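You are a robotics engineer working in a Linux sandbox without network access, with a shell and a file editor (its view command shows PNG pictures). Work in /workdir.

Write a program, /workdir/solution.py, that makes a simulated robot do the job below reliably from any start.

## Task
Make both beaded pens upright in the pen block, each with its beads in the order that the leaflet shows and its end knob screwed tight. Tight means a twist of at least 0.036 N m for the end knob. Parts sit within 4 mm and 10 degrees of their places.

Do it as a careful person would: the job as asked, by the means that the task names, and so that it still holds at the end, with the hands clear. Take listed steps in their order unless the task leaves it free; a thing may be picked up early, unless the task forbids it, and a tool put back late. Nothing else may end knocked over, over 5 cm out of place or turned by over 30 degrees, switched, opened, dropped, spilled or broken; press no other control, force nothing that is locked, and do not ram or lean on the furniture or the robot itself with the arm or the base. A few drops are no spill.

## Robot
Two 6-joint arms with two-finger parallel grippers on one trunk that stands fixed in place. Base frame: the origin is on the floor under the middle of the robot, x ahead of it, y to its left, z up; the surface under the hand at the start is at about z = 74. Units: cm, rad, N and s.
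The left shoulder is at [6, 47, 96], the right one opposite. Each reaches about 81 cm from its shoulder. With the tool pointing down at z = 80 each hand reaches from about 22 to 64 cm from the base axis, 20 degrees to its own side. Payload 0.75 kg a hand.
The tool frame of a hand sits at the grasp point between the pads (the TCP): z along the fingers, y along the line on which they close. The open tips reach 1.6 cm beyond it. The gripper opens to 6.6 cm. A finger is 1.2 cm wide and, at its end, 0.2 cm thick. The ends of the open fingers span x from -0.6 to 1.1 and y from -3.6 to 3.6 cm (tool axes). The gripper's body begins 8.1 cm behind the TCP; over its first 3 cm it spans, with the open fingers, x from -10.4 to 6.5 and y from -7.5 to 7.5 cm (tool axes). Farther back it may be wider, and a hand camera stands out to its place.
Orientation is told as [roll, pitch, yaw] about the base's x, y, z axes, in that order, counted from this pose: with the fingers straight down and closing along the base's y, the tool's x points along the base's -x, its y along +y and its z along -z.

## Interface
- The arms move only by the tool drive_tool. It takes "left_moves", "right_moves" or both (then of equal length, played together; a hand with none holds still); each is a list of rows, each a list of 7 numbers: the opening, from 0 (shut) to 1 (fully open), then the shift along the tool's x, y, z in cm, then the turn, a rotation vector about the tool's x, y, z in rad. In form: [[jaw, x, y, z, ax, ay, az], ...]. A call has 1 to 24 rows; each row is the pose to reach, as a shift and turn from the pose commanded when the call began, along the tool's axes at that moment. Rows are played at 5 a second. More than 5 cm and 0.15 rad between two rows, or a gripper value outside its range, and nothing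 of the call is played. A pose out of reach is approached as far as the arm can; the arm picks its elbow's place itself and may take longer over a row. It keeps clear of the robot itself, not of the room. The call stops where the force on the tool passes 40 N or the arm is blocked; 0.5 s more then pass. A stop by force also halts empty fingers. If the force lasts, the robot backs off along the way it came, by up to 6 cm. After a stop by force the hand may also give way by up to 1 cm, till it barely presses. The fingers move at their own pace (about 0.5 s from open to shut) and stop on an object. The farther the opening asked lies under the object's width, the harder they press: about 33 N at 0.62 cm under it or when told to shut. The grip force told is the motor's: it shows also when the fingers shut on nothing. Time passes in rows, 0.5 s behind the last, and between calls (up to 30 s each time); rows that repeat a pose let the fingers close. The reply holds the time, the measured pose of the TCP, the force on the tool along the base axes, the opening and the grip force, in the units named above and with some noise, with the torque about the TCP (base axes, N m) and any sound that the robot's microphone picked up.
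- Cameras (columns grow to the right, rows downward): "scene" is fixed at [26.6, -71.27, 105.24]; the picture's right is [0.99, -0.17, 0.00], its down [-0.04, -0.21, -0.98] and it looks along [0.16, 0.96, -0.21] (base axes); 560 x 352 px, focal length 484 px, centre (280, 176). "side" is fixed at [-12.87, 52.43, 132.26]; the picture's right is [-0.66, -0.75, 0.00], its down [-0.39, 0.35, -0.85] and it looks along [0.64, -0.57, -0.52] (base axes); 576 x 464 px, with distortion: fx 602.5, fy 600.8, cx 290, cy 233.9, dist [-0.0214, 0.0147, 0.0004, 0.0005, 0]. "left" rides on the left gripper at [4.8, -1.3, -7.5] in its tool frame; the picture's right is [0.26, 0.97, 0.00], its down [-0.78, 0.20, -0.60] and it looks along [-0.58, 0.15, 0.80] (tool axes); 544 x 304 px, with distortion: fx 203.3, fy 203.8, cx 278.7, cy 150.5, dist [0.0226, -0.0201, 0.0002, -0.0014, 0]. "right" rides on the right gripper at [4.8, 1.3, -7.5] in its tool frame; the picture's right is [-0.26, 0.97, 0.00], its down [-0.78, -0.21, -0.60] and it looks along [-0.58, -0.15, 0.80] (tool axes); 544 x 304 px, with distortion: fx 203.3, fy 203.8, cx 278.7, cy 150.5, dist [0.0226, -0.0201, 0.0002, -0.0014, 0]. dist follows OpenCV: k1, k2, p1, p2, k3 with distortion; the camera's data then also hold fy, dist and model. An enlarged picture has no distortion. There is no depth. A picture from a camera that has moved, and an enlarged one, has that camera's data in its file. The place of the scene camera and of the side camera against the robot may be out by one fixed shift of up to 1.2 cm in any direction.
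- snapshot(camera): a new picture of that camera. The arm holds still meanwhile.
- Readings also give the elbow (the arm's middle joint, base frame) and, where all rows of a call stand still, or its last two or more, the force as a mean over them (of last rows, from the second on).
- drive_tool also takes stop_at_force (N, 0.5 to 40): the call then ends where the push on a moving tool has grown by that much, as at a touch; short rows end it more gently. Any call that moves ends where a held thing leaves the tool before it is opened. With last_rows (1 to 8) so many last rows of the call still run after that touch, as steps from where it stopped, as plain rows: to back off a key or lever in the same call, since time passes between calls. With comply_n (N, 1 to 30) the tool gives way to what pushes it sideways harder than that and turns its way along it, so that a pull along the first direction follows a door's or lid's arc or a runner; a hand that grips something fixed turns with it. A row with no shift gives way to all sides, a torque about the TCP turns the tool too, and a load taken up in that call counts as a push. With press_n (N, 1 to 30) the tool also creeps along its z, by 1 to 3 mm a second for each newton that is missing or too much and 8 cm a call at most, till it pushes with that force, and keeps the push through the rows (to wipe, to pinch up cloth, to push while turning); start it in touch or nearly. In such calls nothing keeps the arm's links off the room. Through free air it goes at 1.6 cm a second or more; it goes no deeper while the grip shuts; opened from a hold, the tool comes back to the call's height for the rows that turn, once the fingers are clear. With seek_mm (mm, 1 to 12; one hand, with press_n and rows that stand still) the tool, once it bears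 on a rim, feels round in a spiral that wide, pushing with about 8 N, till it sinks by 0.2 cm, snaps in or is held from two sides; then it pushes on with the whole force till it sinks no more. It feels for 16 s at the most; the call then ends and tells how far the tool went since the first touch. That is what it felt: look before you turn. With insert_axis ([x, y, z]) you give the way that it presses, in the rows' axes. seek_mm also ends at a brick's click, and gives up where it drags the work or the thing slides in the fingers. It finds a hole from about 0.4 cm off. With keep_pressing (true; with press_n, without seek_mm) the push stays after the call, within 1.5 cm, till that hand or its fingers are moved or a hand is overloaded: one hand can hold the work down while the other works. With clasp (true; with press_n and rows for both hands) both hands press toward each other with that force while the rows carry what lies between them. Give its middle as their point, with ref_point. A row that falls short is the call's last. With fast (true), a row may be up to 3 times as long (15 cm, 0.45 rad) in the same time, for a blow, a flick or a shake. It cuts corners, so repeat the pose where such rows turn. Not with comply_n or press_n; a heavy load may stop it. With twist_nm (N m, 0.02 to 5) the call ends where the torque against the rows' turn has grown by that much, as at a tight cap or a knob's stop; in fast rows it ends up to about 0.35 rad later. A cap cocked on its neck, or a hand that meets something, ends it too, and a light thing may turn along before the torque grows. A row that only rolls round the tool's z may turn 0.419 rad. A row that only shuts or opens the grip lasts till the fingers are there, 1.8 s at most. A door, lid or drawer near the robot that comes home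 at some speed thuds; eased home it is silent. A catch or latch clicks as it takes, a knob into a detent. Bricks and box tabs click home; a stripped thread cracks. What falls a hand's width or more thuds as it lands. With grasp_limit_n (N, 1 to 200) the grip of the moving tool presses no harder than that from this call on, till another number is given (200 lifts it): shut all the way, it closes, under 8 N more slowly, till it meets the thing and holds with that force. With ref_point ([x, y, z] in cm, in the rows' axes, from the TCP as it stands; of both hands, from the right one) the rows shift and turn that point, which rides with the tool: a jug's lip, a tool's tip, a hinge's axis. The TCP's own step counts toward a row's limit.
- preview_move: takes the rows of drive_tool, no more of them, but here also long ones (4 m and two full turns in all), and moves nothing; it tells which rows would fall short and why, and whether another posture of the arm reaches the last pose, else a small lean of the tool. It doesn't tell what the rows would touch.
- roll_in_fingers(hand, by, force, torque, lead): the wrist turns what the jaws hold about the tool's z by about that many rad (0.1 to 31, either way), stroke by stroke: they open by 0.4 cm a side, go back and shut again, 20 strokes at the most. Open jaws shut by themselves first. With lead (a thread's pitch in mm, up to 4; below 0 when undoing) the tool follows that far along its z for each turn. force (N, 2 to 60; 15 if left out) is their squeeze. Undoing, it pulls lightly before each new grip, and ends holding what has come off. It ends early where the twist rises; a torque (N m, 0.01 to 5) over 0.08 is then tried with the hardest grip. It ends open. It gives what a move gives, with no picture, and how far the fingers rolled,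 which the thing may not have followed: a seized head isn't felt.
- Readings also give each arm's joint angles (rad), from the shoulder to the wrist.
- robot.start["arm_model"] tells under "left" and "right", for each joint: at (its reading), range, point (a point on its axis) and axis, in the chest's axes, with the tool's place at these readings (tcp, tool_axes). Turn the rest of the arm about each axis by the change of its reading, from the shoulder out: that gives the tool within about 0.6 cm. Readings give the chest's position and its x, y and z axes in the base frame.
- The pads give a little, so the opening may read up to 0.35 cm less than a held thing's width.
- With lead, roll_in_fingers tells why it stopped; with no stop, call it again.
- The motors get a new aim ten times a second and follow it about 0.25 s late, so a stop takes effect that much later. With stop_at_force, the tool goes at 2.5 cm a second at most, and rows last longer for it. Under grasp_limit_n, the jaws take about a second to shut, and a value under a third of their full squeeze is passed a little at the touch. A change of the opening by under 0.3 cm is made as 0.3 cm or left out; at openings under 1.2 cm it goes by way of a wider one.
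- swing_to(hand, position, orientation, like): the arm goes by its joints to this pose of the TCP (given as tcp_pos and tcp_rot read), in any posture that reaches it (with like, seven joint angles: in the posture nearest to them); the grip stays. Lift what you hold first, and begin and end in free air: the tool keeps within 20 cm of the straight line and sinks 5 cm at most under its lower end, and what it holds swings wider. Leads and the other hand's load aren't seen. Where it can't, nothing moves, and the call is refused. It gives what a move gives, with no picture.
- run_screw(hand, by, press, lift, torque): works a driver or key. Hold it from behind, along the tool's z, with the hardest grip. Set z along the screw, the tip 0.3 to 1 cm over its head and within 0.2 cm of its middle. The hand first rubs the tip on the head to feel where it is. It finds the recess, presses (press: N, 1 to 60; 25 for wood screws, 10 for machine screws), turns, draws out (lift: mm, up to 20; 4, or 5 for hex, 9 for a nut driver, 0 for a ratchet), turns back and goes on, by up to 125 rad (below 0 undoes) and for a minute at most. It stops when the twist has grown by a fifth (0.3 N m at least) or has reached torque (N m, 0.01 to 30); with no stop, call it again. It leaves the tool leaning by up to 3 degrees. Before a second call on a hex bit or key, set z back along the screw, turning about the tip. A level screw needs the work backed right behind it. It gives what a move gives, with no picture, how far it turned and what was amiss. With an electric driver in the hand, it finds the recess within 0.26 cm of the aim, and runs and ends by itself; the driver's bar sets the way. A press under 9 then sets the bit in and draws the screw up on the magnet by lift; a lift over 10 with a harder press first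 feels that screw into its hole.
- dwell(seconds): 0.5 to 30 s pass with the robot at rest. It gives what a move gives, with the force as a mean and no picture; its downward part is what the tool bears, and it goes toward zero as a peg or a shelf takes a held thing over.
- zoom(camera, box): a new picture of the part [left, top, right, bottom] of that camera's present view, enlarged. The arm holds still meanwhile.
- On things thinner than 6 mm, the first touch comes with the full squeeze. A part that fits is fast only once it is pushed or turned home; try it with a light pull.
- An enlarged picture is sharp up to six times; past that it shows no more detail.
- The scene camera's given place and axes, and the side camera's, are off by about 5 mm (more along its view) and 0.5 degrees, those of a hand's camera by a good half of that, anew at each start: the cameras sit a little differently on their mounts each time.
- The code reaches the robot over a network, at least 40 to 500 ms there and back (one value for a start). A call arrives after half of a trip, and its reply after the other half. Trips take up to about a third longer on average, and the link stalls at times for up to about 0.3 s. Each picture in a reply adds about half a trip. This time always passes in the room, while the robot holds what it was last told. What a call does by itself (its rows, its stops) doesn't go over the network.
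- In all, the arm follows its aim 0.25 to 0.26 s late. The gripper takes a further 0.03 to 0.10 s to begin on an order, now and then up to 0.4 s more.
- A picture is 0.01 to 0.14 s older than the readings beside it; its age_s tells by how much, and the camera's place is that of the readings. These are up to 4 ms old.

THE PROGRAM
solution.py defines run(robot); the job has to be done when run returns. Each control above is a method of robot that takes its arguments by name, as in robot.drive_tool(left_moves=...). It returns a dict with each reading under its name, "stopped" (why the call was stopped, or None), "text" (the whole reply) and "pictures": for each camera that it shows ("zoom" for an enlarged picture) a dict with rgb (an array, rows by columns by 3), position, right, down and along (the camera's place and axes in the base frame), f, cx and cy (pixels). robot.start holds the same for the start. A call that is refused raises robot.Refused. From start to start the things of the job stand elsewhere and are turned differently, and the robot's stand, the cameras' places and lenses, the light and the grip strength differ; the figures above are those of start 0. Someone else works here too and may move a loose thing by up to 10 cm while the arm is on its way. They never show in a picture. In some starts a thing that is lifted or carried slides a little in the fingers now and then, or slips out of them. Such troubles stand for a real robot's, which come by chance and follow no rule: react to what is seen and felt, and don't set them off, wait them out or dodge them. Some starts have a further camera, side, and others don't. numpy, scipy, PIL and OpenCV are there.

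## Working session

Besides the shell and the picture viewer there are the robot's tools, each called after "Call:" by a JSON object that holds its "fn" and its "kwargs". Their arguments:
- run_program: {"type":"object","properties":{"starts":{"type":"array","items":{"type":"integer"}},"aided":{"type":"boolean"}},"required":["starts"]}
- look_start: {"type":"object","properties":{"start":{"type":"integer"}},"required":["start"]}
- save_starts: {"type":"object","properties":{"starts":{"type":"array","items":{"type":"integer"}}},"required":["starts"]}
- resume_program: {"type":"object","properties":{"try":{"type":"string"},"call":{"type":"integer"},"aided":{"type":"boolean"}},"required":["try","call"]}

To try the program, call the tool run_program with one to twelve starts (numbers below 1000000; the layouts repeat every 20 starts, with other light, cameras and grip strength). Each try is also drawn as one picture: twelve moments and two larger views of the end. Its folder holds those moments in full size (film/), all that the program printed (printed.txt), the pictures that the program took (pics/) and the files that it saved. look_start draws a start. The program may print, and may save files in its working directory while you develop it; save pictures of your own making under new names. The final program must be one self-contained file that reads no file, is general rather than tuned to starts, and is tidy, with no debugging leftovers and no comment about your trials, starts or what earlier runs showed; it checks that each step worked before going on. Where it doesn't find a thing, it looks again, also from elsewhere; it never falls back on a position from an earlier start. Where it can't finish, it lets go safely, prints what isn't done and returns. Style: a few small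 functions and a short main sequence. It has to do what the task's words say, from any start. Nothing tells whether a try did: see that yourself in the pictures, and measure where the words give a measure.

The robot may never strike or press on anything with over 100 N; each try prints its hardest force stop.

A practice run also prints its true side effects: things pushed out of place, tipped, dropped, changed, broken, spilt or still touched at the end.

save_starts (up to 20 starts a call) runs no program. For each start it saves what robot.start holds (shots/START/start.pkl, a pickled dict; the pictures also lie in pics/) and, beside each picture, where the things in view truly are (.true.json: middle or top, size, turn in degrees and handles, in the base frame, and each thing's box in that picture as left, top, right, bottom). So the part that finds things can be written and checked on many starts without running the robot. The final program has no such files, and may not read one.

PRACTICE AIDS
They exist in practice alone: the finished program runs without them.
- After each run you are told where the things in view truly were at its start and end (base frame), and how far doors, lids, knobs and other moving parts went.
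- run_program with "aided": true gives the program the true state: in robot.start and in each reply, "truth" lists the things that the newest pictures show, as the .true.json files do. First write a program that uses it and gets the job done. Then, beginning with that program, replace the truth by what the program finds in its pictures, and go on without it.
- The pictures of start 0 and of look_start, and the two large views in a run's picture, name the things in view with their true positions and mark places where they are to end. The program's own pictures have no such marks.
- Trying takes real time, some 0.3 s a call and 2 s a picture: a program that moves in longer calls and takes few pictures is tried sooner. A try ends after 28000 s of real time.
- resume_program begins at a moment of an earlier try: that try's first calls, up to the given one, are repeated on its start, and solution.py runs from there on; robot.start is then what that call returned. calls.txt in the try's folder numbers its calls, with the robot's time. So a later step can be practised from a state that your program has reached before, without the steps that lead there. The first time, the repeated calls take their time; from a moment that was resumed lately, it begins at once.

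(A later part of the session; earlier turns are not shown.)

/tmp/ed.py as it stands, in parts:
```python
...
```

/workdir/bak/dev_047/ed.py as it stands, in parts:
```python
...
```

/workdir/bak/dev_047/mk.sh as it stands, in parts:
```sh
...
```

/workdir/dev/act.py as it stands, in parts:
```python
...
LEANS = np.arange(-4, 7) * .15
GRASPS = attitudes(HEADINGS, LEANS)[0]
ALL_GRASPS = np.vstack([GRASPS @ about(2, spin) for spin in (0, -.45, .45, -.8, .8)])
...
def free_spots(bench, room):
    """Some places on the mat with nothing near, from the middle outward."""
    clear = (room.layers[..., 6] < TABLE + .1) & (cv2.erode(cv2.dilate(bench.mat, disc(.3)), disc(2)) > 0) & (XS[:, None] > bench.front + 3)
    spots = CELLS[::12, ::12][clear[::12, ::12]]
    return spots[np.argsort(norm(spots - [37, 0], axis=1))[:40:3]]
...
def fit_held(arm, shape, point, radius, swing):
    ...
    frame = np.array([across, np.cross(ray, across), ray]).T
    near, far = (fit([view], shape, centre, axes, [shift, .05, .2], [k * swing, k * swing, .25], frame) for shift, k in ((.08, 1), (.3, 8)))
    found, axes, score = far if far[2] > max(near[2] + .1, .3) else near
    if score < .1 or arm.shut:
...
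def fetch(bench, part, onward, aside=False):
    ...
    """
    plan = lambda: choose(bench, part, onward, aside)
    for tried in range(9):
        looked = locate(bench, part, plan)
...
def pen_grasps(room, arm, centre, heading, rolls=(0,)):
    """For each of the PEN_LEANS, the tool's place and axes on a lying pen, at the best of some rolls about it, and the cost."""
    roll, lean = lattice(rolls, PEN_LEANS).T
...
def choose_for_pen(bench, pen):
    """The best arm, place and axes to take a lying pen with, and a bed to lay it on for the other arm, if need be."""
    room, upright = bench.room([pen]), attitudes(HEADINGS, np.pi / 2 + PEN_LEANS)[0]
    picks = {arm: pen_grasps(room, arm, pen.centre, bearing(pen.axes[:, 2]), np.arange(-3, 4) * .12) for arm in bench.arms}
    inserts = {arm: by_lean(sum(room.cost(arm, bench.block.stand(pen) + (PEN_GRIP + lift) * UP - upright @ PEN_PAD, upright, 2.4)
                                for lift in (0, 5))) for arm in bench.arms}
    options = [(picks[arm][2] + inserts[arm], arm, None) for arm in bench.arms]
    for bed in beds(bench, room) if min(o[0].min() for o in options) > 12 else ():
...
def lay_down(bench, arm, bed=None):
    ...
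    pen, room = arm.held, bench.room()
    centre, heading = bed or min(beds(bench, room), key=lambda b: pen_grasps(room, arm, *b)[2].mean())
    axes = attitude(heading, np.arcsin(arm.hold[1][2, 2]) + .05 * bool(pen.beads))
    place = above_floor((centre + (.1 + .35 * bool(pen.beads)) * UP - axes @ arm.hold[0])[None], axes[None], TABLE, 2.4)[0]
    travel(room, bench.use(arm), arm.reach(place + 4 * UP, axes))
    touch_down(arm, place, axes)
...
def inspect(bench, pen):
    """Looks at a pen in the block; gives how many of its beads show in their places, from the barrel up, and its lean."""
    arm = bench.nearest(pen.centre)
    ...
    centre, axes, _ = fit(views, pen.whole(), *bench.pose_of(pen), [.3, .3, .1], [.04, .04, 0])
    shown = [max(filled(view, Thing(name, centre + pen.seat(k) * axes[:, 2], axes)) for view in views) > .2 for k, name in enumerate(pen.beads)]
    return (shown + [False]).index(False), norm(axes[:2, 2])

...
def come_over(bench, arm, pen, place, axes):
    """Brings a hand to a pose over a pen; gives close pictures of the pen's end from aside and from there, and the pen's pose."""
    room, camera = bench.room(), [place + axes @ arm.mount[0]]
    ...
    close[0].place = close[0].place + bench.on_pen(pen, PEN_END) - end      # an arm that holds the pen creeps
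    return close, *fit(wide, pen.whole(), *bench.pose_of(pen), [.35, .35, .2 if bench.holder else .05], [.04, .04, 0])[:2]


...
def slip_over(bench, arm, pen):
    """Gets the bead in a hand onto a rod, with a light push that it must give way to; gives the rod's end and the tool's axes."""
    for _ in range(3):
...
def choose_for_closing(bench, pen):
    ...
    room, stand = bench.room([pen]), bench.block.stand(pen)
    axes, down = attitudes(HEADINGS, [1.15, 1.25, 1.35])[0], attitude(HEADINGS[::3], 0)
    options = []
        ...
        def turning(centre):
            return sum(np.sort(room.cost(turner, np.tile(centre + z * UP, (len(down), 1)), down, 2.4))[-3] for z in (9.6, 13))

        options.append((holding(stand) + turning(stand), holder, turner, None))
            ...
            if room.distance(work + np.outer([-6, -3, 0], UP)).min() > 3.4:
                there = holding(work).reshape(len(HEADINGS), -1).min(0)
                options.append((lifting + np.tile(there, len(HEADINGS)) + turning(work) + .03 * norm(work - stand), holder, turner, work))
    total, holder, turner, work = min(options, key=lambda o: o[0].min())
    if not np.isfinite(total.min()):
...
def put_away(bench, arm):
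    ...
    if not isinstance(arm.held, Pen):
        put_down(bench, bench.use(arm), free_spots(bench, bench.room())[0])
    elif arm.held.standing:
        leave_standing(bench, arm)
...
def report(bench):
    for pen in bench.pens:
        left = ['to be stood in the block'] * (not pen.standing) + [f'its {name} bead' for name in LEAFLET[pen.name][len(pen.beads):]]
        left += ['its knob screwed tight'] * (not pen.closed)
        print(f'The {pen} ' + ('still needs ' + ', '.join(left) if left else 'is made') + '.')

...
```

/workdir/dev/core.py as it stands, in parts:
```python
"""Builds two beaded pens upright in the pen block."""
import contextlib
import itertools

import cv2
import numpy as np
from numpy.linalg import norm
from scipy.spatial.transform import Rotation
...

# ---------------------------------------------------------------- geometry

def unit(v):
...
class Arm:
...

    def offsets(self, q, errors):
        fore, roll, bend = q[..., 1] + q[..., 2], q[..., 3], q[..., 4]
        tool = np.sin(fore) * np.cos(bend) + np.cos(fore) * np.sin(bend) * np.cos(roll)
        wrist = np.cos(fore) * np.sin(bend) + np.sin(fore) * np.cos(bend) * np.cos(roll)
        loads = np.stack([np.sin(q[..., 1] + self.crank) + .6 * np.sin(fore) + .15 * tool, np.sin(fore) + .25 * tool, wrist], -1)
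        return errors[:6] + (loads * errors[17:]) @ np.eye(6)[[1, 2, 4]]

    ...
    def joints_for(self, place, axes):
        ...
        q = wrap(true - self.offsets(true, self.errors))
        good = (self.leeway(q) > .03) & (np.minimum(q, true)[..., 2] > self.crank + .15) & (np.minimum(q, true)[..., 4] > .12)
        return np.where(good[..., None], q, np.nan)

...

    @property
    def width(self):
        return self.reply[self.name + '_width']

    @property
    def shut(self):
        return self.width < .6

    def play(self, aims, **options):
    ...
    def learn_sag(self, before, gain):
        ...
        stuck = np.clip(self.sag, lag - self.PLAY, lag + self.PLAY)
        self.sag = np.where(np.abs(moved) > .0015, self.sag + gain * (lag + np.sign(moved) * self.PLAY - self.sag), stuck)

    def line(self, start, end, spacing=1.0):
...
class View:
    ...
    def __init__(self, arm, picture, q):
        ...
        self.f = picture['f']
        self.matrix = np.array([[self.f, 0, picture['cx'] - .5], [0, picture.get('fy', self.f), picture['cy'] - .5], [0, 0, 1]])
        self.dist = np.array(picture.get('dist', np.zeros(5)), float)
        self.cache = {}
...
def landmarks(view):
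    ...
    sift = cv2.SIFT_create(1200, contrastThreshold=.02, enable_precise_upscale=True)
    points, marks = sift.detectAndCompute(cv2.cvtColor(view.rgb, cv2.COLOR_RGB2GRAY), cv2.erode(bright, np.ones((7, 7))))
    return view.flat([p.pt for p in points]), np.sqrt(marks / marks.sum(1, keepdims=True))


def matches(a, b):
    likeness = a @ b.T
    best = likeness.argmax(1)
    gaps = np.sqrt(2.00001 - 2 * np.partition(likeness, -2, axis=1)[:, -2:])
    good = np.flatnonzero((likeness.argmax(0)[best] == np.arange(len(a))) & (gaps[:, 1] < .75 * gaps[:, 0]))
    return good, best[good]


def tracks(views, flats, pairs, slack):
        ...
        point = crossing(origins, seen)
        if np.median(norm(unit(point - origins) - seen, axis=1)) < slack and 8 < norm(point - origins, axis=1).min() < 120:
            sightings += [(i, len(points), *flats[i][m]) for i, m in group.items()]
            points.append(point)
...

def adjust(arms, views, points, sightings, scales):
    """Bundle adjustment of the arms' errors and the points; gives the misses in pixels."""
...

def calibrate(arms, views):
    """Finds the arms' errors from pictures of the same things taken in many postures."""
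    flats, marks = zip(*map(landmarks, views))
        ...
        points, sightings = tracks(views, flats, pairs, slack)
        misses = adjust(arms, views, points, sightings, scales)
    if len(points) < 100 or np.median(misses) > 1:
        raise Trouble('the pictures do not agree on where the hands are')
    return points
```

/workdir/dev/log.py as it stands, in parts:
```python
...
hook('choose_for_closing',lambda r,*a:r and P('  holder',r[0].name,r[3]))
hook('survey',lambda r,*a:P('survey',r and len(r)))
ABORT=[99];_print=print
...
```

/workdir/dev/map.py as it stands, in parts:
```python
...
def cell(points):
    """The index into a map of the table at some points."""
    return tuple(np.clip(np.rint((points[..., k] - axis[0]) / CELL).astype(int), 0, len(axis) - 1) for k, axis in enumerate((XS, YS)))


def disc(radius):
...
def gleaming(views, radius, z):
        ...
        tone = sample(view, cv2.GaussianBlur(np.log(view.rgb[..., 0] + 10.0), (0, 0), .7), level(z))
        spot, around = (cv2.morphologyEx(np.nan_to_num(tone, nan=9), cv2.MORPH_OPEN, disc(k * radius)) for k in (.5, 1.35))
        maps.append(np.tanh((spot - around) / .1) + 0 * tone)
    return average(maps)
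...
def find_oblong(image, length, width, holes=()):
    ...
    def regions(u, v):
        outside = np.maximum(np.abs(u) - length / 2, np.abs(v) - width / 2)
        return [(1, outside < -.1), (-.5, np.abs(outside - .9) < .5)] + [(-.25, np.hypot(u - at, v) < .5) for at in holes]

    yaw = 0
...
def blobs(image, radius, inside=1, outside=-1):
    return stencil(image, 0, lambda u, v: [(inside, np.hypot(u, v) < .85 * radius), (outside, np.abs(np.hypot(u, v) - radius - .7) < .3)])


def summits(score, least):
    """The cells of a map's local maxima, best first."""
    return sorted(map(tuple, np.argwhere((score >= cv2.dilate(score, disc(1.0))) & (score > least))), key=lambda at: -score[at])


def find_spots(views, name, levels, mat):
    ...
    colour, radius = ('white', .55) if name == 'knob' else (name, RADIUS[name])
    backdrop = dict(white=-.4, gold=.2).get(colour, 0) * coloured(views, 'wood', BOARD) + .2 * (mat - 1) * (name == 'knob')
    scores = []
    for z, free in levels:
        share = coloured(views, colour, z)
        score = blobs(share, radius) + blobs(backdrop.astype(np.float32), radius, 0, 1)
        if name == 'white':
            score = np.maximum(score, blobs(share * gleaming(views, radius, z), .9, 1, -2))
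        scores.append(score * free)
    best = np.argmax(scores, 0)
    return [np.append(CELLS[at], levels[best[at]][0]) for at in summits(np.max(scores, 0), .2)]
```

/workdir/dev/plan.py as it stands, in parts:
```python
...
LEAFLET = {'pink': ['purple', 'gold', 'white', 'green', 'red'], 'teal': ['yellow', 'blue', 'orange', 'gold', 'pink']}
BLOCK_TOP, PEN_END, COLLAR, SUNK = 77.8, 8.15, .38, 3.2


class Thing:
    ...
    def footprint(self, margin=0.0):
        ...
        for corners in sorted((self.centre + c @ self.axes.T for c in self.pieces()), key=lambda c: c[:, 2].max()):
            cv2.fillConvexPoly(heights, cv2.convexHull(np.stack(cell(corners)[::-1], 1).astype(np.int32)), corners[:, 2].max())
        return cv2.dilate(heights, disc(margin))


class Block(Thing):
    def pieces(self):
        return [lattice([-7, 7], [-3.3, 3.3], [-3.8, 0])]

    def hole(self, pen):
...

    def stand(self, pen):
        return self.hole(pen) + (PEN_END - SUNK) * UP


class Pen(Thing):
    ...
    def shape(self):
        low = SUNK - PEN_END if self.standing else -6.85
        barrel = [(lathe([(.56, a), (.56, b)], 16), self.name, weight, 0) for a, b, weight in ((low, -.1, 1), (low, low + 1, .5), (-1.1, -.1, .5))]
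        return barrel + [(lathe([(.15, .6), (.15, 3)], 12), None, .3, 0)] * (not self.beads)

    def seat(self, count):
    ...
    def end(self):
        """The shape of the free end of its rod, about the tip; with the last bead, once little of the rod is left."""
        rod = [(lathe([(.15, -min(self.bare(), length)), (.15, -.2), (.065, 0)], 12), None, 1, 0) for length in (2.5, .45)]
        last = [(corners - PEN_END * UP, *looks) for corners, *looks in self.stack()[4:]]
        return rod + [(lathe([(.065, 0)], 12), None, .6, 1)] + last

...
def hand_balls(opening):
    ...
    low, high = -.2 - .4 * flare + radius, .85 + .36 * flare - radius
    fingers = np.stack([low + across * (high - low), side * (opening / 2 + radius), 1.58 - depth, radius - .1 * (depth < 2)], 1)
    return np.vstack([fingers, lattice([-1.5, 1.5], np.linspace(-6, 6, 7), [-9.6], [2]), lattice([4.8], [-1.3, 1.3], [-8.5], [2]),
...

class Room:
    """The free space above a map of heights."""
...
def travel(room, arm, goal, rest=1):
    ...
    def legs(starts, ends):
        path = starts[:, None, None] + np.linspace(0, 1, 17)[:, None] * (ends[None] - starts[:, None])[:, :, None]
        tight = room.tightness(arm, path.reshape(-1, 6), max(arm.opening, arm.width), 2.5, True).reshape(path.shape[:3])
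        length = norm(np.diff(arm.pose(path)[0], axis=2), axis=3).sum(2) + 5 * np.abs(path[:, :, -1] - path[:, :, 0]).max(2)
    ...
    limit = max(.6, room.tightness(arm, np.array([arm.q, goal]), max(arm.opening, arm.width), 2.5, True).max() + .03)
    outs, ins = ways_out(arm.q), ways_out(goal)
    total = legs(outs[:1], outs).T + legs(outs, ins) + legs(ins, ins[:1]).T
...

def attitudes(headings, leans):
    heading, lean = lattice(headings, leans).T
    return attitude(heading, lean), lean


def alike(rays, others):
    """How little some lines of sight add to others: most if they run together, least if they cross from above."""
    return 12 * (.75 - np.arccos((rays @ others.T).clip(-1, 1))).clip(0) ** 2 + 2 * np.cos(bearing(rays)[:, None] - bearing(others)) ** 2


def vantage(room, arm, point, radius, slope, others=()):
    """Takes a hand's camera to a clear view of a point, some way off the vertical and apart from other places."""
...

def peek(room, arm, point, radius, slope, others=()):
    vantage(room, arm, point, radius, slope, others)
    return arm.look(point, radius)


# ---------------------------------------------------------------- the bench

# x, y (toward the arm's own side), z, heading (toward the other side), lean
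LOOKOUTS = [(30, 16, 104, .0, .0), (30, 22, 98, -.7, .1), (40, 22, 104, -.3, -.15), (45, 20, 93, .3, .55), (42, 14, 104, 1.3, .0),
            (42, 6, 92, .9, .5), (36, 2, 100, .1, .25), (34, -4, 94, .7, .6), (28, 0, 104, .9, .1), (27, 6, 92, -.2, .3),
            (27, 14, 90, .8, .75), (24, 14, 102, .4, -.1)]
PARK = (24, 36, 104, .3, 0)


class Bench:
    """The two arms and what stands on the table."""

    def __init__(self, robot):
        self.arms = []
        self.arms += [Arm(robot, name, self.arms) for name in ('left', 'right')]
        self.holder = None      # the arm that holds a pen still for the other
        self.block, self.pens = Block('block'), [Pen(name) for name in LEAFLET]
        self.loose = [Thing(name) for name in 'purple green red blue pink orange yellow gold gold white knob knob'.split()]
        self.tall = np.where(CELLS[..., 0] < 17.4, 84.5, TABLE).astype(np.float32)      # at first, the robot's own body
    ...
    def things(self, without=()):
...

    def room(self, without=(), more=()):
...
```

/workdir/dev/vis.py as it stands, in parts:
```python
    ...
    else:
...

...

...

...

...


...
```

```bash
cd /workdir; cat > dev/_e.py <<'E'
from ed import *
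# ---------------- core
sub('core','''"""Builds two beaded pens upright in the pen block."""
''','''"""Builds two beaded pens upright in the pen block.

The hands' cameras survey the table, which also calibrates the arms. Both pens are stood in the block and the beads
are threaded in the leaflet's order. Then one hand holds each pen while the other screws its knob tight.
The main sequence is build(), near the end. Lengths are in cm, angles in rad, forces in N.
"""
''')
sub('core','''        loads = np.stack([np.sin(q[..., 1] + self.crank) + .6 * np.sin(fore) + .15 * tool, np.sin(fore) + .25 * tool, wrist], -1)
''','''        shoulder = np.sin(q[..., 1] + self.crank) + .6 * np.sin(fore) + .15 * tool
        loads = np.stack([shoulder, np.sin(fore) + .25 * tool, wrist], -1)
''')
sub('core','''    def offsets(self, q, errors):
''','''    def offsets(self, q, errors):
        """How far the joints truly are from their readings."""
''')
sub('core','''        good = (self.leeway(q) > .03) & (np.minimum(q, true)[..., 2] > self.crank + .15) & (np.minimum(q, true)[..., 4] > .12)
''','''        bends = np.minimum(q, true)
        good = (self.leeway(q) > .03) & (bends[..., 2] > self.crank + .15) & (bends[..., 4] > .12)
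''')
sub('core','''        self.sag = np.where(np.abs(moved) > .0015, self.sag + gain * (lag + np.sign(moved) * self.PLAY - self.sag), stuck)
''','''        slid = self.sag + gain * (lag + np.sign(moved) * self.PLAY - self.sag)
        self.sag = np.where(np.abs(moved) > .0015, slid, stuck)
''')
sub('core','''        self.matrix = np.array([[self.f, 0, picture['cx'] - .5], [0, picture.get('fy', self.f), picture['cy'] - .5], [0, 0, 1]])
''','''        self.matrix = np.diag([self.f, picture.get('fy', self.f), 1.0])
        self.matrix[:2, 2] = picture['cx'] - .5, picture['cy'] - .5
''')
sub('core','''    points, marks = sift.detectAndCompute(cv2.cvtColor(view.rgb, cv2.COLOR_RGB2GRAY), cv2.erode(bright, np.ones((7, 7))))
''','''    grey = cv2.cvtColor(view.rgb, cv2.COLOR_RGB2GRAY)
    points, marks = sift.detectAndCompute(grey, cv2.erode(bright, np.ones((7, 7))))
''')
sub('core','''def matches(a, b):
    likeness = a @ b.T
    best = likeness.argmax(1)
    gaps = np.sqrt(2.00001 - 2 * np.partition(likeness, -2, axis=1)[:, -2:])
    good = np.flatnonzero((likeness.argmax(0)[best] == np.arange(len(a))) & (gaps[:, 1] < .75 * gaps[:, 0]))
''','''def matches(a, b):
    """The indices of the descriptors in two sets that are each other's clear favourites."""
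    kinship = a @ b.T
    best = kinship.argmax(1)
    gaps = np.sqrt(2.00001 - 2 * np.partition(kinship, -2, axis=1)[:, -2:])
    good = np.flatnonzero((kinship.argmax(0)[best] == np.arange(len(a))) & (gaps[:, 1] < .75 * gaps[:, 0]))
''')
sub('core','''        if np.median(norm(unit(point - origins) - seen, axis=1)) < slack and 8 < norm(point - origins, axis=1).min() < 120:
''','''        miss, distance = np.median(norm(unit(point - origins) - seen, axis=1)), norm(point - origins, axis=1).min()
        if miss < slack and 8 < distance < 120:
''')
between('core','def adjust(','def calibrate(','''def camera_slopes(arms, view):
    """How a view's camera turns and shifts with each error of each arm."""
    slopes = np.zeros((6, len(arms), len(Arm.ERROR_SIZE)))
    for k, change in enumerate(1e-5 * np.eye(len(Arm.ERROR_SIZE))):
        place, axes = view.arm.camera_pose(view.q, view.arm.errors + change)
        spin = axes @ view.axes.T
        slopes[:, arms.index(view.arm), k] = np.r_[spin[2, 1], spin[0, 2], spin[1, 0], place - view.place] / 1e-5
    return slopes.reshape(6, -1)


def sums(index, values):
    """The sum of the values for each index."""
    total = np.zeros((index.max() + 1, *values.shape[1:]))
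    np.add.at(total, index, values)
    return total


def adjust(arms, views, points, sightings, scale):
    """A step of bundle adjustment of the arms' errors and the points; gives the misses in pixels before it."""
    which, point = sightings[:, :2].T.astype(int)
    axes = np.array([view.axes for view in views])[which]
    offset = points[point] - np.array([view.place for view in views])[which]
    local = np.einsum('nji,nj->ni', axes, offset)
    depth, f = np.maximum(local[:, 2:], 1), views[0].f
    miss = (local[:, :2] / depth - sightings[:, 2:]) * f
    weight = 2 / np.sqrt(1 + (miss ** 2).sum(1, keepdims=True) / scale ** 2)

    by_point = (axes[:, :, :2] - axes[:, :, 2:] * (local[:, :2] / depth)[:, None]).transpose(0, 2, 1)
    by_point = by_point * (f * weight / depth)[..., None]
    by_camera = np.concatenate([np.cross(by_point, offset[:, None]), -by_point], 2)
    by_error = by_camera @ np.array([camera_slopes(arms, view) for view in views])[which]

    own = np.linalg.inv(sums(point, by_point.transpose(0, 2, 1) @ by_point) + 1e-3 * np.eye(3))
    mixed = sums(point, by_point.transpose(0, 2, 1) @ by_error)
    pull = sums(point, np.einsum('nij,ni->nj', by_point, miss * weight))
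    prior, errors = np.tile(Arm.ERROR_SIZE, len(arms)) ** -2.0, np.concatenate([arm.errors for arm in arms])
    flat, shared = by_error.reshape(-1, len(prior)), (own @ mixed).reshape(-1, len(prior))
    step = -np.linalg.solve(flat.T @ flat + np.diag(prior) - mixed.reshape(-1, len(prior)).T @ shared,
                            flat.T @ (miss * weight).ravel() + prior * errors - shared.T @ pull.ravel())

    points -= np.einsum('nij,nj->ni', own, pull + mixed @ step)
    for arm, change in zip(arms, step.reshape(len(arms), -1)):
        arm.errors = arm.errors + change
    for view in views:
        view.update()
    return norm(miss, axis=1)


''')
sub('core','''        misses = adjust(arms, views, points, sightings, scales)
    if len(points) < 100 or np.median(misses) > 1:
        raise Trouble('the pictures do not agree on where the hands are')
''','''        if len(points) < 100:
            raise Trouble('the pictures have too little in common')
        for scale in scales:
            misses = adjust(arms, views, points, sightings, scale)
    if np.median(misses) > 1:
        raise Trouble('the pictures do not agree on where the hands are')
''')
sub('core','''"""Finds the arms' errors from pictures of the same things taken in many postures."""''','''"""Finds the arms' errors from pictures of the same things taken in many postures; gives the points seen."""''')

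# ---------------- vis
between('vis','COLOURS = {','SHADES','''COLOURS = dict(purple=(283, 25, .27, 1.1), green=(105, 20, .38, 1.1), red=(2, 9, .56, 1.1), blue=(214, 16, .33, 1.1),
               yellow=(48, 10, .55, 1.1), orange=(26, 8, .63, 1.1), pink=(-14, 14, .22, .57), gold=(39, 13, .63, 1.1),
               teal=(170, 20, .35, 1.1), wood=(20, 16, .3, .75), white=(None, None, -.1, .3))
''')
sub('vis','''        tone = np.minimum((.065 - np.abs(1 - rgb[..., ::2].sum(2) / (2.0 * rgb[..., 1] + 2))) / .04, (v - .35) / .1).astype(np.float32)
''','''        tint = np.abs(1 - rgb[..., ::2].sum(2) / (2.0 * rgb[..., 1] + 2))
        tone = np.minimum((.065 - tint) / .04, (v - .35) / .1).astype(np.float32)
''')
between('vis','def rate(','def fit(','''def edge_scores(layers, colour, points, across, blur):
    """How well a picture's layers change, across some points, as at the rim of a piece of some colour."""
    inner, outer = (cv2.remap(layers, np.float32(points + side * across), None, cv2.INTER_LINEAR) for side in (-1, 1))
    change = inner - outer
    if colour in SHADES:
        return np.tanh(SHADES[colour] * change[..., :3].mean(2))
    contrast = np.sqrt((change[..., :3] ** 2).sum(2))
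    unhidden = np.minimum(inner, outer)[..., :3].max(2) > BLACK
    return (contrast / (contrast + .25) + min(blur / .04, 1) * change[..., 3]) / 2 * unhidden


def rate(views, part, centres, axes, blur):
    """How well a part's outlines, at each of many poses, lie on edges of the right colours.

    A part is a list of convex pieces: corners, colour, weight, and the end of the axis from which alone it shows.
    """
    total = np.zeros(len(centres))
    for view, (corners, colour, weight, face) in itertools.product(views, part):
        middle = centres.mean(0) + axes[0] @ corners.mean(0)
        step = max(blur * view.f / norm(middle - view.place), 1.3)
        pixels = view.project(centres[:, None] + corners @ axes.transpose(0, 2, 1))
        points, normals = outlines(pixels.reshape(len(centres), -1, 2).astype(np.float32))
        score = edge_scores(view.layers(colour, step), colour, points, step * normals, blur)
        facing = np.clip(4 * face * (axes[:, :, 2] * unit(view.place - centres)).sum(1) - .6, 0, 1) if face else 1
        total += weight * facing * score.mean(1)
    return total / len(views)


''')
sub('vis','''    shift (cm) and swing (rad) tell how far off the guess may be: along its own axes or those of a frame, and about its own.
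''','''    shift and swing tell how far off the guess may be: along its own axes or those of a frame, and about its own.
''')
sub('vis','''    """Pieces of a part: corners, colour, weight, and the end of the axis from which alone it shows."""
''','''    """A body with the dark mouth of a bore at each end."""
''')
sub('vis','''KNOB = [(lathe([(.632, -.6), (.632, .44), (.413, .7)], 12), None, 1, 0), (lathe([(.632, .44), (.413, .7)], 12), None, 1, 0),
        (lathe([(.413, .7)], 12), 'bright', .7, 1)]
''','''KNOB = [(lathe([(.632, -.6), (.632, .44), (.413, .7)], 12), None, 1, 0),
        (lathe([(.632, .44), (.413, .7)], 12), None, 1, 0),
        (lathe([(.413, .7)], 12), 'bright', .7, 1)]
''')
sub('vis','''HALF = dict(purple=.715, red=.715, blue=.715, pink=.715, white=.965, orange=.965, green=.745, yellow=.745, gold=.5, knob=.68)
''','''HALF = dict(purple=.715, red=.715, blue=.715, pink=.715, white=.965, orange=.965, green=.745, yellow=.745,
            gold=.5, knob=.68)      # half of each part's length along its bore
''')

# ---------------- map
sub('map','''    return tuple(np.clip(np.rint((points[..., k] - axis[0]) / CELL).astype(int), 0, len(axis) - 1) for k, axis in enumerate((XS, YS)))
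''','''    return tuple(np.clip(np.rint((points[..., k] - axis[0]) / CELL).astype(int), 0, len(axis) - 1)
                 for k, axis in enumerate((XS, YS)))
''')
sub('map','''        spot, around = (cv2.morphologyEx(np.nan_to_num(tone, nan=9), cv2.MORPH_OPEN, disc(k * radius)) for k in (.5, 1.35))
''','''        whole = np.nan_to_num(tone, nan=9)
        spot, around = (cv2.morphologyEx(whole, cv2.MORPH_OPEN, disc(k * radius)) for k in (.5, 1.35))
''')
sub('map','''        return [(1, outside < -.1), (-.5, np.abs(outside - .9) < .5)] + [(-.25, np.hypot(u - at, v) < .5) for at in holes]
''','''        gaps = [(-.25, np.hypot(u - at, v) < .5) for at in holes]
        return [(1, outside < -.1), (-.5, np.abs(outside - .9) < .5)] + gaps
''')
sub('map','''    return stencil(image, 0, lambda u, v: [(inside, np.hypot(u, v) < .85 * radius), (outside, np.abs(np.hypot(u, v) - radius - .7) < .3)])
''','''    """At each place, a weighted sum of a map's means over a disc and over a ring around it."""
    return stencil(image, 0, lambda u, v: [(inside, np.hypot(u, v) < .85 * radius),
                                           (outside, np.abs(np.hypot(u, v) - radius - .7) < .3)])
''')
sub('map','''    return sorted(map(tuple, np.argwhere((score >= cv2.dilate(score, disc(1.0))) & (score > least))), key=lambda at: -score[at])
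''','''    tops = np.argwhere((score >= cv2.dilate(score, disc(1.0))) & (score > least))
    return sorted(map(tuple, tops), key=lambda at: -score[at])
''')
between('map','''    backdrop = dict(''',None,'''    backdrop = dict(white=-.4, gold=.2).get(colour, 0) * coloured(views, 'wood', BOARD)
    backdrop += .2 * (mat - 1) * (name == 'knob')
    maps = []
    for z, free in levels:
        share = coloured(views, colour, z)
        score = blobs(share, radius) + blobs(backdrop.astype(np.float32), radius, 0, 1)
        if name == 'white':
            score = np.maximum(score, blobs(share * gleaming(views, radius, z), .9, 1, -2))
        maps.append(score * free)
    best = np.argmax(maps, 0)
    return [np.append(CELLS[at], levels[best[at]][0]) for at in summits(np.max(maps, 0), .2)]
''')

# ---------------- plan
sub('plan','''BLOCK_TOP, PEN_END, COLLAR, SUNK = 77.8, 8.15, .38, 3.2
''','''BLOCK_TOP = TABLE + 3.8
PEN_END, COLLAR, SUNK = 8.15, .38, 3.2      # from a pen's middle to its ends and to its first bead; its depth in a hole
''')
sub('plan','''            cv2.fillConvexPoly(heights, cv2.convexHull(np.stack(cell(corners)[::-1], 1).astype(np.int32)), corners[:, 2].max())
''','''            outline = cv2.convexHull(np.stack(cell(corners)[::-1], 1).astype(np.int32))
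            cv2.fillConvexPoly(heights, outline, corners[:, 2].max())
''')
sub('plan','''class Block(Thing):
''','''class Block(Thing):
    """The pen block, with its centre on its top and x along its holes."""

''')
sub('plan','''    def stand(self, pen):
''','''    def stand(self, pen):
        """The centre of a pen that stands upright in its hole."""
''')
sub('plan','''        barrel = [(lathe([(.56, a), (.56, b)], 16), self.name, weight, 0) for a, b, weight in ((low, -.1, 1), (low, low + 1, .5), (-1.1, -.1, .5))]
''','''        barrel = [(lathe([(.56, a), (.56, b)], 16), self.name, weight, 0)
                  for a, b, weight in ((low, -.1, 1), (low, low + 1, .5), (-1.1, -.1, .5))]
''')
sub('plan','''        rod = [(lathe([(.15, -min(self.bare(), length)), (.15, -.2), (.065, 0)], 12), None, 1, 0) for length in (2.5, .45)]
''','''        rod = [(lathe([(.15, -min(self.bare(), length)), (.15, -.2), (.065, 0)], 12), None, 1, 0)
               for length in (2.5, .45)]
''')
between('plan','''    fingers = np.stack([low''','class Room','''    fingers = [low + across * (high - low), side * (opening / 2 + radius), 1.58 - depth, radius - .1 * (depth < 2)]
    body, camera = lattice([-1.5, 1.5], np.linspace(-6, 6, 7), [-9.6], [2]), lattice([4.8], [-1.3, 1.3], [-8.5], [2])
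    motor, wrist = lattice([-5, -8.4], [-.8, .8], [-10], [2.7]), lattice([0], [0], [-13, -16, -19, -22], [4.2])
    return np.vstack([np.stack(fingers, 1), body, camera, motor, wrist])


def arm_balls(arm, q, opening, loaded):
    """The centres of balls that fill a hand, its load and its forearm in many postures, and their radii."""
    balls = hand_balls(opening)
    for corners in arm.held.pieces() if loaded and arm.held else ():
        middle = corners.mean(0)
        balls = np.vstack([balls, (*arm.hold[0] + arm.hold[1] @ middle, .85 * norm(corners - middle, axis=1).max())])
    place, axes = arm.pose(q)
    hand, wrist = place[:, None] + balls[:, :3] @ axes.transpose(0, 2, 1), place - arm.links[2] * axes[..., 2]
    forearm = wrist[:, None] + np.linspace(.2, 1, 5)[:, None] * (arm.elbow(q) - wrist)[:, None]
    return np.hstack([hand, forearm]), np.append(balls[:, 3], [4.5] * 5)


''')
between('plan','''        tight = room.tightness(arm, path.reshape''','''    outs, ins''','''        tight = room.tightness(arm, path.reshape(-1, 6), arm.span, 2.5, True).reshape(path.shape[:3])
        length = norm(np.diff(arm.pose(path)[0], axis=2), axis=3).sum(2)
        length += 5 * np.abs(path[:, :, -1] - path[:, :, 0]).max(2)
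        fine = 1000 * (tight.max(2) - limit).clip(0) + 1e4 * (tight.max(2) > max(limit, 1))
        return length * (1 + 15 * (tight ** 2).mean(2)) + fine

    limit = max(.6, room.tightness(arm, np.array([arm.q, goal]), arm.span, 2.5, True).max() + .03)
''')
sub('core','''    @property
    def shut(self):
''','''    @property
    def span(self):
        """The widest that the fingers are on their way to the opening asked."""
        return max(self.opening, self.width)

    @property
    def shut(self):
''')
sub('plan','''def attitudes(headings, leans):
    heading, lean = lattice(headings, leans).T
    return attitude(heading, lean), lean
''','''def attitudes(headings, leans):
    return attitude(*lattice(headings, leans).T)
''')
sub('plan','''    return 12 * (.75 - np.arccos((rays @ others.T).clip(-1, 1))).clip(0) ** 2 + 2 * np.cos(bearing(rays)[:, None] - bearing(others)) ** 2
''','''    apart = np.arccos((rays @ others.T).clip(-1, 1))
    return 12 * (.75 - apart).clip(0) ** 2 + 2 * np.cos(bearing(rays)[:, None] - bearing(others)) ** 2
''')
between('plan','def vantage(','# ---------------------------------------------------------------- the bench','''def peek(room, arm, point, radius, slope, others=()):
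    """An enlarged picture of a point from a clear place, some way off the vertical and apart from other places."""
    axes = np.tile(attitudes(HEADINGS, np.arange(-.3, 1.3, .15)), (2, 1, 1))
    back = np.repeat([0, 6], len(axes) // 2) + 4.5 + 1.5 * radius
    in_view = np.stack([3.7 - .25 * back, np.full(len(back), -3 * arm.side), back], 1)
    places = point - np.einsum('nij,nj->ni', axes, in_view)
    q, rays = arm.joints_for(places, axes), unit(places + axes @ arm.mount[0] - point)
    sight = room.distance(point + np.arange(2.5, 12)[:, None] * rays[:, None]).min(1)
    cost = room.cost(arm, places, axes, arm.span, margin=2, loaded=True) + .3 * np.nan_to_num(np.abs(q - arm.q).max(1))
    cost += .15 * back + 4 * (np.arccos(rays[:, 2]) - slope) ** 2 + 15 * (1.1 - sight).clip(0)
    if len(others):
        cost += alike(rays, unit(np.array(others) - point)).sum(1)
    elif np.isfinite(cost).any():
        cost += .9 * (alike(rays, rays) + cost).min(1)
    if not np.isfinite(cost.min()):
        raise Trouble(f'the {arm.name} arm cannot look at {point.round(1)}')
    travel(room, arm, q[cost.argmin()], rest=3)
    return arm.look(point, radius)


''')
between('plan','LOOKOUTS = [','PARK =','''LOOKOUTS = [(30, 16, 104, .0, .0), (30, 22, 98, -.7, .1), (40, 22, 104, -.3, -.15), (45, 20, 93, .3, .55),
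            (42, 14, 104, 1.3, .0), (42, 6, 92, .9, .5), (36, 2, 100, .1, .25), (34, -4, 94, .7, .6),
            (28, 0, 104, .9, .1), (27, 6, 92, -.2, .3), (27, 14, 90, .8, .75), (24, 14, 102, .4, -.1)]
''')
sub('plan','''PARK = (24, 36, 104, .3, 0)
''','''PARK = (24, 36, 104, .3, 0)
LOOSE = 'purple green red blue pink orange yellow gold gold white knob knob'.split()      # the plainest to see first
''')
sub('plan','''[Thing(name) for name in 'purple green red blue pink orange yellow gold gold white knob knob'.split()]''','''[Thing(name) for name in LOOSE]''')
sub('plan','''        return [thing for thing in (self.block, *self.pens, *self.loose) if thing.centre is not None and thing not in absent]
''','''        return [t for t in (self.block, *self.pens, *self.loose) if t.centre is not None and t not in absent]
''')
sub('plan','''room.tightness(arm, q[None], max(arm.opening, arm.width), 2.5, True)''','''room.tightness(arm, q[None], arm.span, 2.5, True)''')
sub('plan','''        """Finds a pen that lies, and takes it to point away from the robot; if none lies, it is taken to stand in its hole."""
        slim = {z: cv2.morphologyEx(coloured(views, pen.name, z), cv2.MORPH_TOPHAT, disc(1.2)) for z in (TABLE + 2.2, TABLE + .8)}
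''','''        """Finds the barrel of a lying pen, either way round; if there is none, the pen is looked for in its hole."""
        slim = {z: cv2.morphologyEx(coloured(views, pen.name, z), cv2.MORPH_TOPHAT, disc(1.2))
                for z in (TABLE + 2.2, TABLE + .8)}
''')
sub('plan','''        levels = [(TABLE + z, free & (self.block.footprint(.3) == 0)) for z in ((1.2, 2.1) if part.name == 'knob' else (.9, 1.9))]
''','''        heights = (1.2, 2.1) if part.name == 'knob' else (.9, 1.9)
        levels = [(TABLE + z, free & (self.block.footprint(.3) == 0)) for z in heights]
''')

# ---------------- act
sub('act','GRASPS = attitudes(HEADINGS, LEANS)[0]','GRASPS = attitudes(HEADINGS, LEANS)')
sub('act','attitudes(HEADINGS, np.pi / 2 + PEN_LEANS)[0]','attitudes(HEADINGS, np.pi / 2 + PEN_LEANS)')
sub('act','attitudes(HEADINGS, [1.15, 1.25, 1.35])[0]','attitudes(HEADINGS, [1.15, 1.25, 1.35])')
sub('act','''    clear = (room.layers[..., 6] < TABLE + .1) & (cv2.erode(cv2.dilate(bench.mat, disc(.3)), disc(2)) > 0) & (XS[:, None] > bench.front + 3)
''','''    on_mat = (cv2.erode(cv2.dilate(bench.mat, disc(.3)), disc(2)) > 0) & (XS[:, None] > bench.front + 3)
    clear = on_mat & (room.layers[..., 6] < TABLE + .1)
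''')
sub('act','''    near, far = (fit([view], shape, centre, axes, [shift, .05, .2], [k * swing, k * swing, .25], frame) for shift, k in ((.08, 1), (.3, 8)))
''','''    near = fit([view], shape, centre, axes, [.08, .05, .2], [swing, swing, .25], frame)
    far = fit([view], shape, centre, axes, [.3, .05, .2], [8 * swing, 8 * swing, .25], frame)
''')
sub('act','''    """For each of the PEN_LEANS, the tool's place and axes on a lying pen, at the best of some rolls about it, and the cost."""''','''    """For each of the PEN_LEANS: the tool's place, axes and cost on a lying pen, at the best of some rolls about it."""''')
between('act','''    picks = {arm: pen_grasps(room, arm, pen.centre''','''    options = [(picks[arm][2] + inserts''','''    rolls = np.arange(-3, 4) * .12
    picks = {arm: pen_grasps(room, arm, pen.centre, bearing(pen.axes[:, 2]), rolls) for arm in bench.arms}
    places = bench.block.stand(pen) + PEN_GRIP * UP - upright @ PEN_PAD
    inserts = {arm: by_lean(sum(room.cost(arm, places + z * UP, upright, 2.4) for z in (0, 5))) for arm in bench.arms}
''')
sub('act','''    place = above_floor((centre + (.1 + .35 * bool(pen.beads)) * UP - axes @ arm.hold[0])[None], axes[None], TABLE, 2.4)[0]
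''','''    place = centre + (.1 + .35 * bool(pen.beads)) * UP - axes @ arm.hold[0]
    place = above_floor(place[None], axes[None], TABLE, 2.4)[0]
''')
sub('act','''    """Looks at a pen in the block; gives how many of its beads show in their places, from the barrel up, and its lean."""''','''    """Looks at a pen in the block; gives how many beads show in their places, from the barrel up, and its lean."""''')
sub('act','''    shown = [max(filled(view, Thing(name, centre + pen.seat(k) * axes[:, 2], axes)) for view in views) > .2 for k, name in enumerate(pen.beads)]
''','''    beads = [Thing(name, centre + pen.seat(k) * axes[:, 2], axes) for k, name in enumerate(pen.beads)]
    shown = [max(filled(view, bead) for view in views) > .2 for bead in beads]
''')
sub('act','''    """Brings a hand to a pose over a pen; gives close pictures of the pen's end from aside and from there, and the pen's pose."""''','''    """Brings a hand to a pose over a pen; gives close pictures of the pen's end from two sides, and the pen's pose."""''')
sub('act','''    return close, *fit(wide, pen.whole(), *bench.pose_of(pen), [.35, .35, .2 if bench.holder else .05], [.04, .04, 0])[:2]
''','''    shift = [.35, .35, .2 if bench.holder else .05]
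    return close, *fit(wide, pen.whole(), *bench.pose_of(pen), shift, [.04, .04, 0])[:2]
''')
sub('act','''    """Gets the bead in a hand onto a rod, with a light push that it must give way to; gives the rod's end and the tool's axes."""''','''    """Gets the bead in a hand onto a rod with no more than a light push; gives the rod's end and the tool's axes."""''')
sub('act','''            return sum(np.sort(room.cost(turner, np.tile(centre + z * UP, (len(down), 1)), down, 2.4))[-3] for z in (9.6, 13))
''','''            places = np.tile(centre, (len(down), 1))
            return sum(np.sort(room.cost(turner, places + z * UP, down, 2.4))[-3] for z in (9.6, 13))
''')
sub('act','''                there = holding(work).reshape(len(HEADINGS), -1).min(0)
                options.append((lifting + np.tile(there, len(HEADINGS)) + turning(work) + .03 * norm(work - stand), holder, turner, work))
''','''                there = np.tile(by_lean(holding(work)), len(HEADINGS)) + turning(work)
                options.append((lifting + there + .03 * norm(work - stand), holder, turner, work))
''')
sub('act','''        left = ['to be stood in the block'] * (not pen.standing) + [f'its {name} bead' for name in LEAFLET[pen.name][len(pen.beads):]]
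''','''        left = ['to be stood in the block'] * (not pen.standing)
        left += [f'its {name} bead' for name in LEAFLET[pen.name][len(pen.beads):]]
''')
sub('act','''    plan = lambda: choose(bench, part, onward, aside)
''','''    plan = functools.partial(choose, bench, part, onward, aside)
''')
sub('core','import contextlib\n','import contextlib\nimport functools\n')
E
dev/py dev/_e.py; cd dev; awk 'length>120{print FILENAME":"FNR": "$0}' core.py vis.py map.py plan.py act.py; grep -n 'vantage' core.py vis.py map.py plan.py act.py log.py; cat off.py; cat t_cal.py; ls ../runs/04[57]_start3[03]/pics | head -5
```

```text
import sys,pickle,glob,time,os
for _f in os.environ.get('PARTS','core vis').split():
    if os.path.exists(f'/workdir/dev/{_f}.py'): exec(compile(open(f'/workdir/dev/{_f}.py').read(),_f,'exec'))
from sheet import *
np.set_printoptions(precision=2,suppress=True,linewidth=200)
class Fake: pass
def undump(d):
    v=View.__new__(View);v.__dict__.update(d);v.cache={};return v
def draw(v,part,c,R,im=None,col=(255,0,255)):
    im=v.rgb.copy() if im is None else im
    for corners,colour,w,face in part:
        if face and face*R[:,2]@unit(v.place-c)<.15: continue
        p=v.project(c+corners@R.T).astype(np.float32)
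        pts,_=outlines(p[None]);
        for x in pts[0]: cv2.circle(im,tuple(np.clip(x*16,-1e6,1e6).astype(int).tolist()),16,col,-1,cv2.LINE_AA,4)
    return im
def groups(f):
    L=pickle.load(open(f,'rb'));G={}
    for t,d in L['close']: G.setdefault(tuple(t['centre']),(t,[]))[1].append(undump(d))
    return list(G.values())
import json,warnings;warnings.simplefilter('ignore')
def logfile(s): return [f for f in sorted(glob.glob(f'/workdir/runs/*_start{s}/log.pkl')) if f.split('/')[3][:3] in('008','009','027','028')][-1]
def layout(s):
    L=pickle.load(open(logfile(s),'rb'));T={}
    for f in glob.glob(f'/workdir/shots/{s}/pics/*.true.json'):
        for t in json.load(open(f))['things']: T[tuple(t['centre'])]=t
    return [undump(d) for d in L['views']],list(T.values()),L
import sys,pickle,time; sys.path.insert(0,'dev')
from core import *
np.set_printoptions(precision=2,suppress=True,linewidth=200)
class Fake: pass
for d in('runs/005_start1','runs/005_start6','runs/005_start12'):
    D=pickle.load(open(d+'/log.pkl','rb'));Rs,cs,cnt,X=pickle.load(open(d+'/sfm.pkl','rb'))
    rb=Fake();rb.start=D['start'];arms=[Arm(rb,h) for h in('left','right')];V=[]
    print(arms[0].links,arms[0].crank,arms[0].mount[0],arms[1].mount[0])
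    for e in D['log']:
        a=arms[e['h']=='right'];a.note(e['r']);p=e['pic']
        axes=camera_axes(p)@a.mount[1].T
        q=a.read_joints(p['position']-axes@a.mount[0],axes,np.sign(a.q[4]))
        V.append(View(a,p,q))
    t=time.time();pts,m=calibrate(arms,V[::3]);print(time.time()-t,len(pts),len(m),np.median(m))
    for v in V: v.update()
    for a in arms:
        print(np.degrees(a.errors[:8]),a.errors[8:11],np.degrees(a.errors[11:14]),a.errors[14:17],np.degrees(a.errors[17:]))
        E=np.array([np.r_[np.degrees(turn_of(v.axes@Rs[i].T)),v.place-cs[i]] for i,v in enumerate(V) if v.arm is a and cnt[i]>60])
        print('   mean',E.mean(0),'sd',E.std(0))
../runs/045_start30/pics:
000_left.json
000_left.png
000_right.json
000_right.png
```

```bash
cd /workdir; ls runs/047_start33/pics | sed -n '1,16p;50,60p' | tr '\n' ' '; cat runs/047_start33/pics/002_left.json; echo; cat > dev/reg.py <<'E'
import sys,pickle,glob,json,time
for f in 'core vis map plan act'.split(): exec(compile(open(f'{sys.argv[1]}/{f}.py').read(),f,'exec'))
np.set_printoptions(precision=4,suppress=True,linewidth=200)
def bench_of(run,step):
    G=globals()
    class U(pickle.Unpickler):
        def persistent_load(s,k): return None if k=='robot' else G[k[6:]]
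    return U(open(f'/workdir/runs/{run}/ck_{step}.pkl','rb')).load()[1]
b=bench_of('047_start33',1)
V=[]
for f in sorted(glob.glob('/workdir/runs/047_start33/pics/*.json')):
    n=int(f.split('/')[-1][:3])
    if n==0 or len(V)==24: continue
    p=json.load(open(f));p={k:np.array(v) if isinstance(v,list) else v for k,v in p.items()};p['rgb']=cv2.imread(f[:-4]+'png')[...,::-1].copy()
    a=b.arms['right' in f];axes=camera_axes(p)@a.mount[1].T
    V.append(View(a,p,a.read_joints(p['position']-a.camera_shift-axes@a.mount[0],axes)))
b.survey=lambda:V
b.look_around()
print(b.arms[0].errors,b.arms[1].errors);print(*[t.centre for t in b.things()],b.fixed.sum())
print(fit(V[:3],b.pens[0].shape(),b.pens[0].centre,b.pens[0].axes,.3,.05))
print(fit_loose(V[3:7],'knob',b.loose[-1].centre))
b=bench_of('047_start33',15)
print(choose_for_pen(b,b.pens[0])[1:]); print(free_spots(b,b.room()))
b=bench_of('047_start33',27)
print(choose_for_closing(b,b.pens[0])[1::2])
Arm.follow=lambda s,path,**k:print(np.array(path));Arm.look=lambda *a:None
peek(b.room(),b.arms[0],b.pens[0].centre,3,1.1);peek(b.room(),b.arms[1],b.pens[1].centre,2,.5,[np.array([30,0,100.])])
b.arms[0].take(b.pens[0],b.arms[0].pose()[0],np.eye(3));travel(b.room(),b.arms[0],b.lookout(b.arms[0],*LOOKOUTS[6]))
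E
dev/py dev/reg.py bak/dev_055 > v/old.txt 2>&1; dev/py dev/reg.py dev > v/new.txt 2>&1; diff v/old.txt v/new.txt && echo same; wc v/new.txt; tail -5 v/new.txt; head -5 v/new.txt
```

```text
000_left.json 000_left.png 000_right.json 000_right.png 000_scene.json 000_scene.png 000_side.json 000_side.png 003_left.json 003_left.png 006_left.json 006_left.png 008_left.json 008_left.png 011_left.json 011_left.png 054_right.png 057_right.json 057_right.png 059_right.json 059_right.png 062_right.json 062_right.png 066_zoom.json 066_zoom.png 069_zoom.json 069_zoom.png 
3,5c3,5
< (array([45.8097, 22.2862, 76.1834]), array([[ 0.0771, -0.5466, -0.8338],
<        [ 0.0205,  0.837 , -0.5468],
<        [ 0.9968,  0.025 ,  0.0757]]), np.float64(1.066094444443782))
---
> (array([45.8099, 22.2862, 76.1813]), array([[ 0.0771, -0.5468, -0.8337],
>        [ 0.0208,  0.8369, -0.547 ],
>        [ 0.9968,  0.0248,  0.0759]]), np.float64(1.066107353195548))
  35  258 1798 v/new.txt
 [ 0.6811  0.7027  1.0726  0.5961  0.8884 -1.0657]
 [ 0.681   0.7573  1.1449  0.671   0.7886 -1.1741]]
[[-1.088   0.2562  1.4549  0.2229  1.255  -0.9472]
 [-1.088   0.2562  1.4549  0.2229  1.255  -0.9472]
 [-1.0738  0.5648  0.9671  0.2138  1.4274 -0.8952]]
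[ 0.015   0.0008 -0.0042 -0.0089  0.042  -0.0697  0.0009  0.0004  0.0667  0.0376 -0.0763 -0.0003  0.0023 -0.0005  0.1327  0.0768 -0.1791 -0.0007  0.0001 -0.0004] [ 0.0007 -0.0002 -0.0016  0.0336 -0.028   0.0559  0.0011 -0.0004 -0.0667 -0.0376  0.0762 -0.0042  0.0004  0.0004 -0.4064 -0.1264  0.3696  0.0002  0.002  -0.0019]
[43.4  4.8 77.8] [45.9113 22.2238 76.2   ] [49.1113 17.8238 76.2   ] [ 30.4 -16.   74.9] [ 32.2 -12.2  74.9] [ 59.2 -18.2  74.9] [50.2 -4.4 74.9] [ 53.  -21.2  74.9] [ 43.8 -18.   75.9] [58.  -6.6 74.9] [ 50.8 -11.8  75.9] [ 40.8 -11.8  75.9] [43.8 -6.6 74.9] [32.4 -0.6 75.2] [30.4  9.8 75.2] 1.4652506e+07
(array([45.8099, 22.2862, 76.1813]), array([[ 0.0771, -0.5468, -0.8337],
       [ 0.0208,  0.8369, -0.547 ],
       [ 0.9968,  0.0248,  0.0759]]), np.float64(1.066107353195548))cat: runs/047_start33/pics/002_left.json: No such file or directory
```

```bash
cd /workdir; cat > dev/_e.py <<'E'
from ed import *
sub('act','''        put_down(bench, bench.use(arm), free_spots(bench, bench.room())[0])
''','''        put_down(bench, bench.use(arm), first(free_spots(bench, bench.room()), f'room for the {arm.held}'))
''')
sub('act','''    centre, heading = bed or min(beds(bench, room), key=lambda b: pen_grasps(room, arm, *b)[2].mean())
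''','''    choice = [bed] if bed else sorted(beds(bench, room), key=lambda b: pen_grasps(room, arm, *b)[2].mean())
    centre, heading = first(choice, f'room for the {pen}')
''')
sub('core','''# ---------------------------------------------------------------- geometry
''','''def first(choice, what):
    if not len(choice):
        raise Trouble(f'there is no {what}')
    return choice[0]


# ---------------------------------------------------------------- geometry
''')
sub('log','''hook('survey',''','''hook('ease_off',lambda r,b,a,t,*x:P('  EASED',t))
hook('survey',''')
E
dev/py dev/_e.py; dev/mk.sh 'ABORT[0]=8'; dev/py dev/lint.py; mkdir -p bak/dev_056; cp dev/{core,vis,map,plan,act,log}.py bak/dev_056/
```

```text
undefined set()
```

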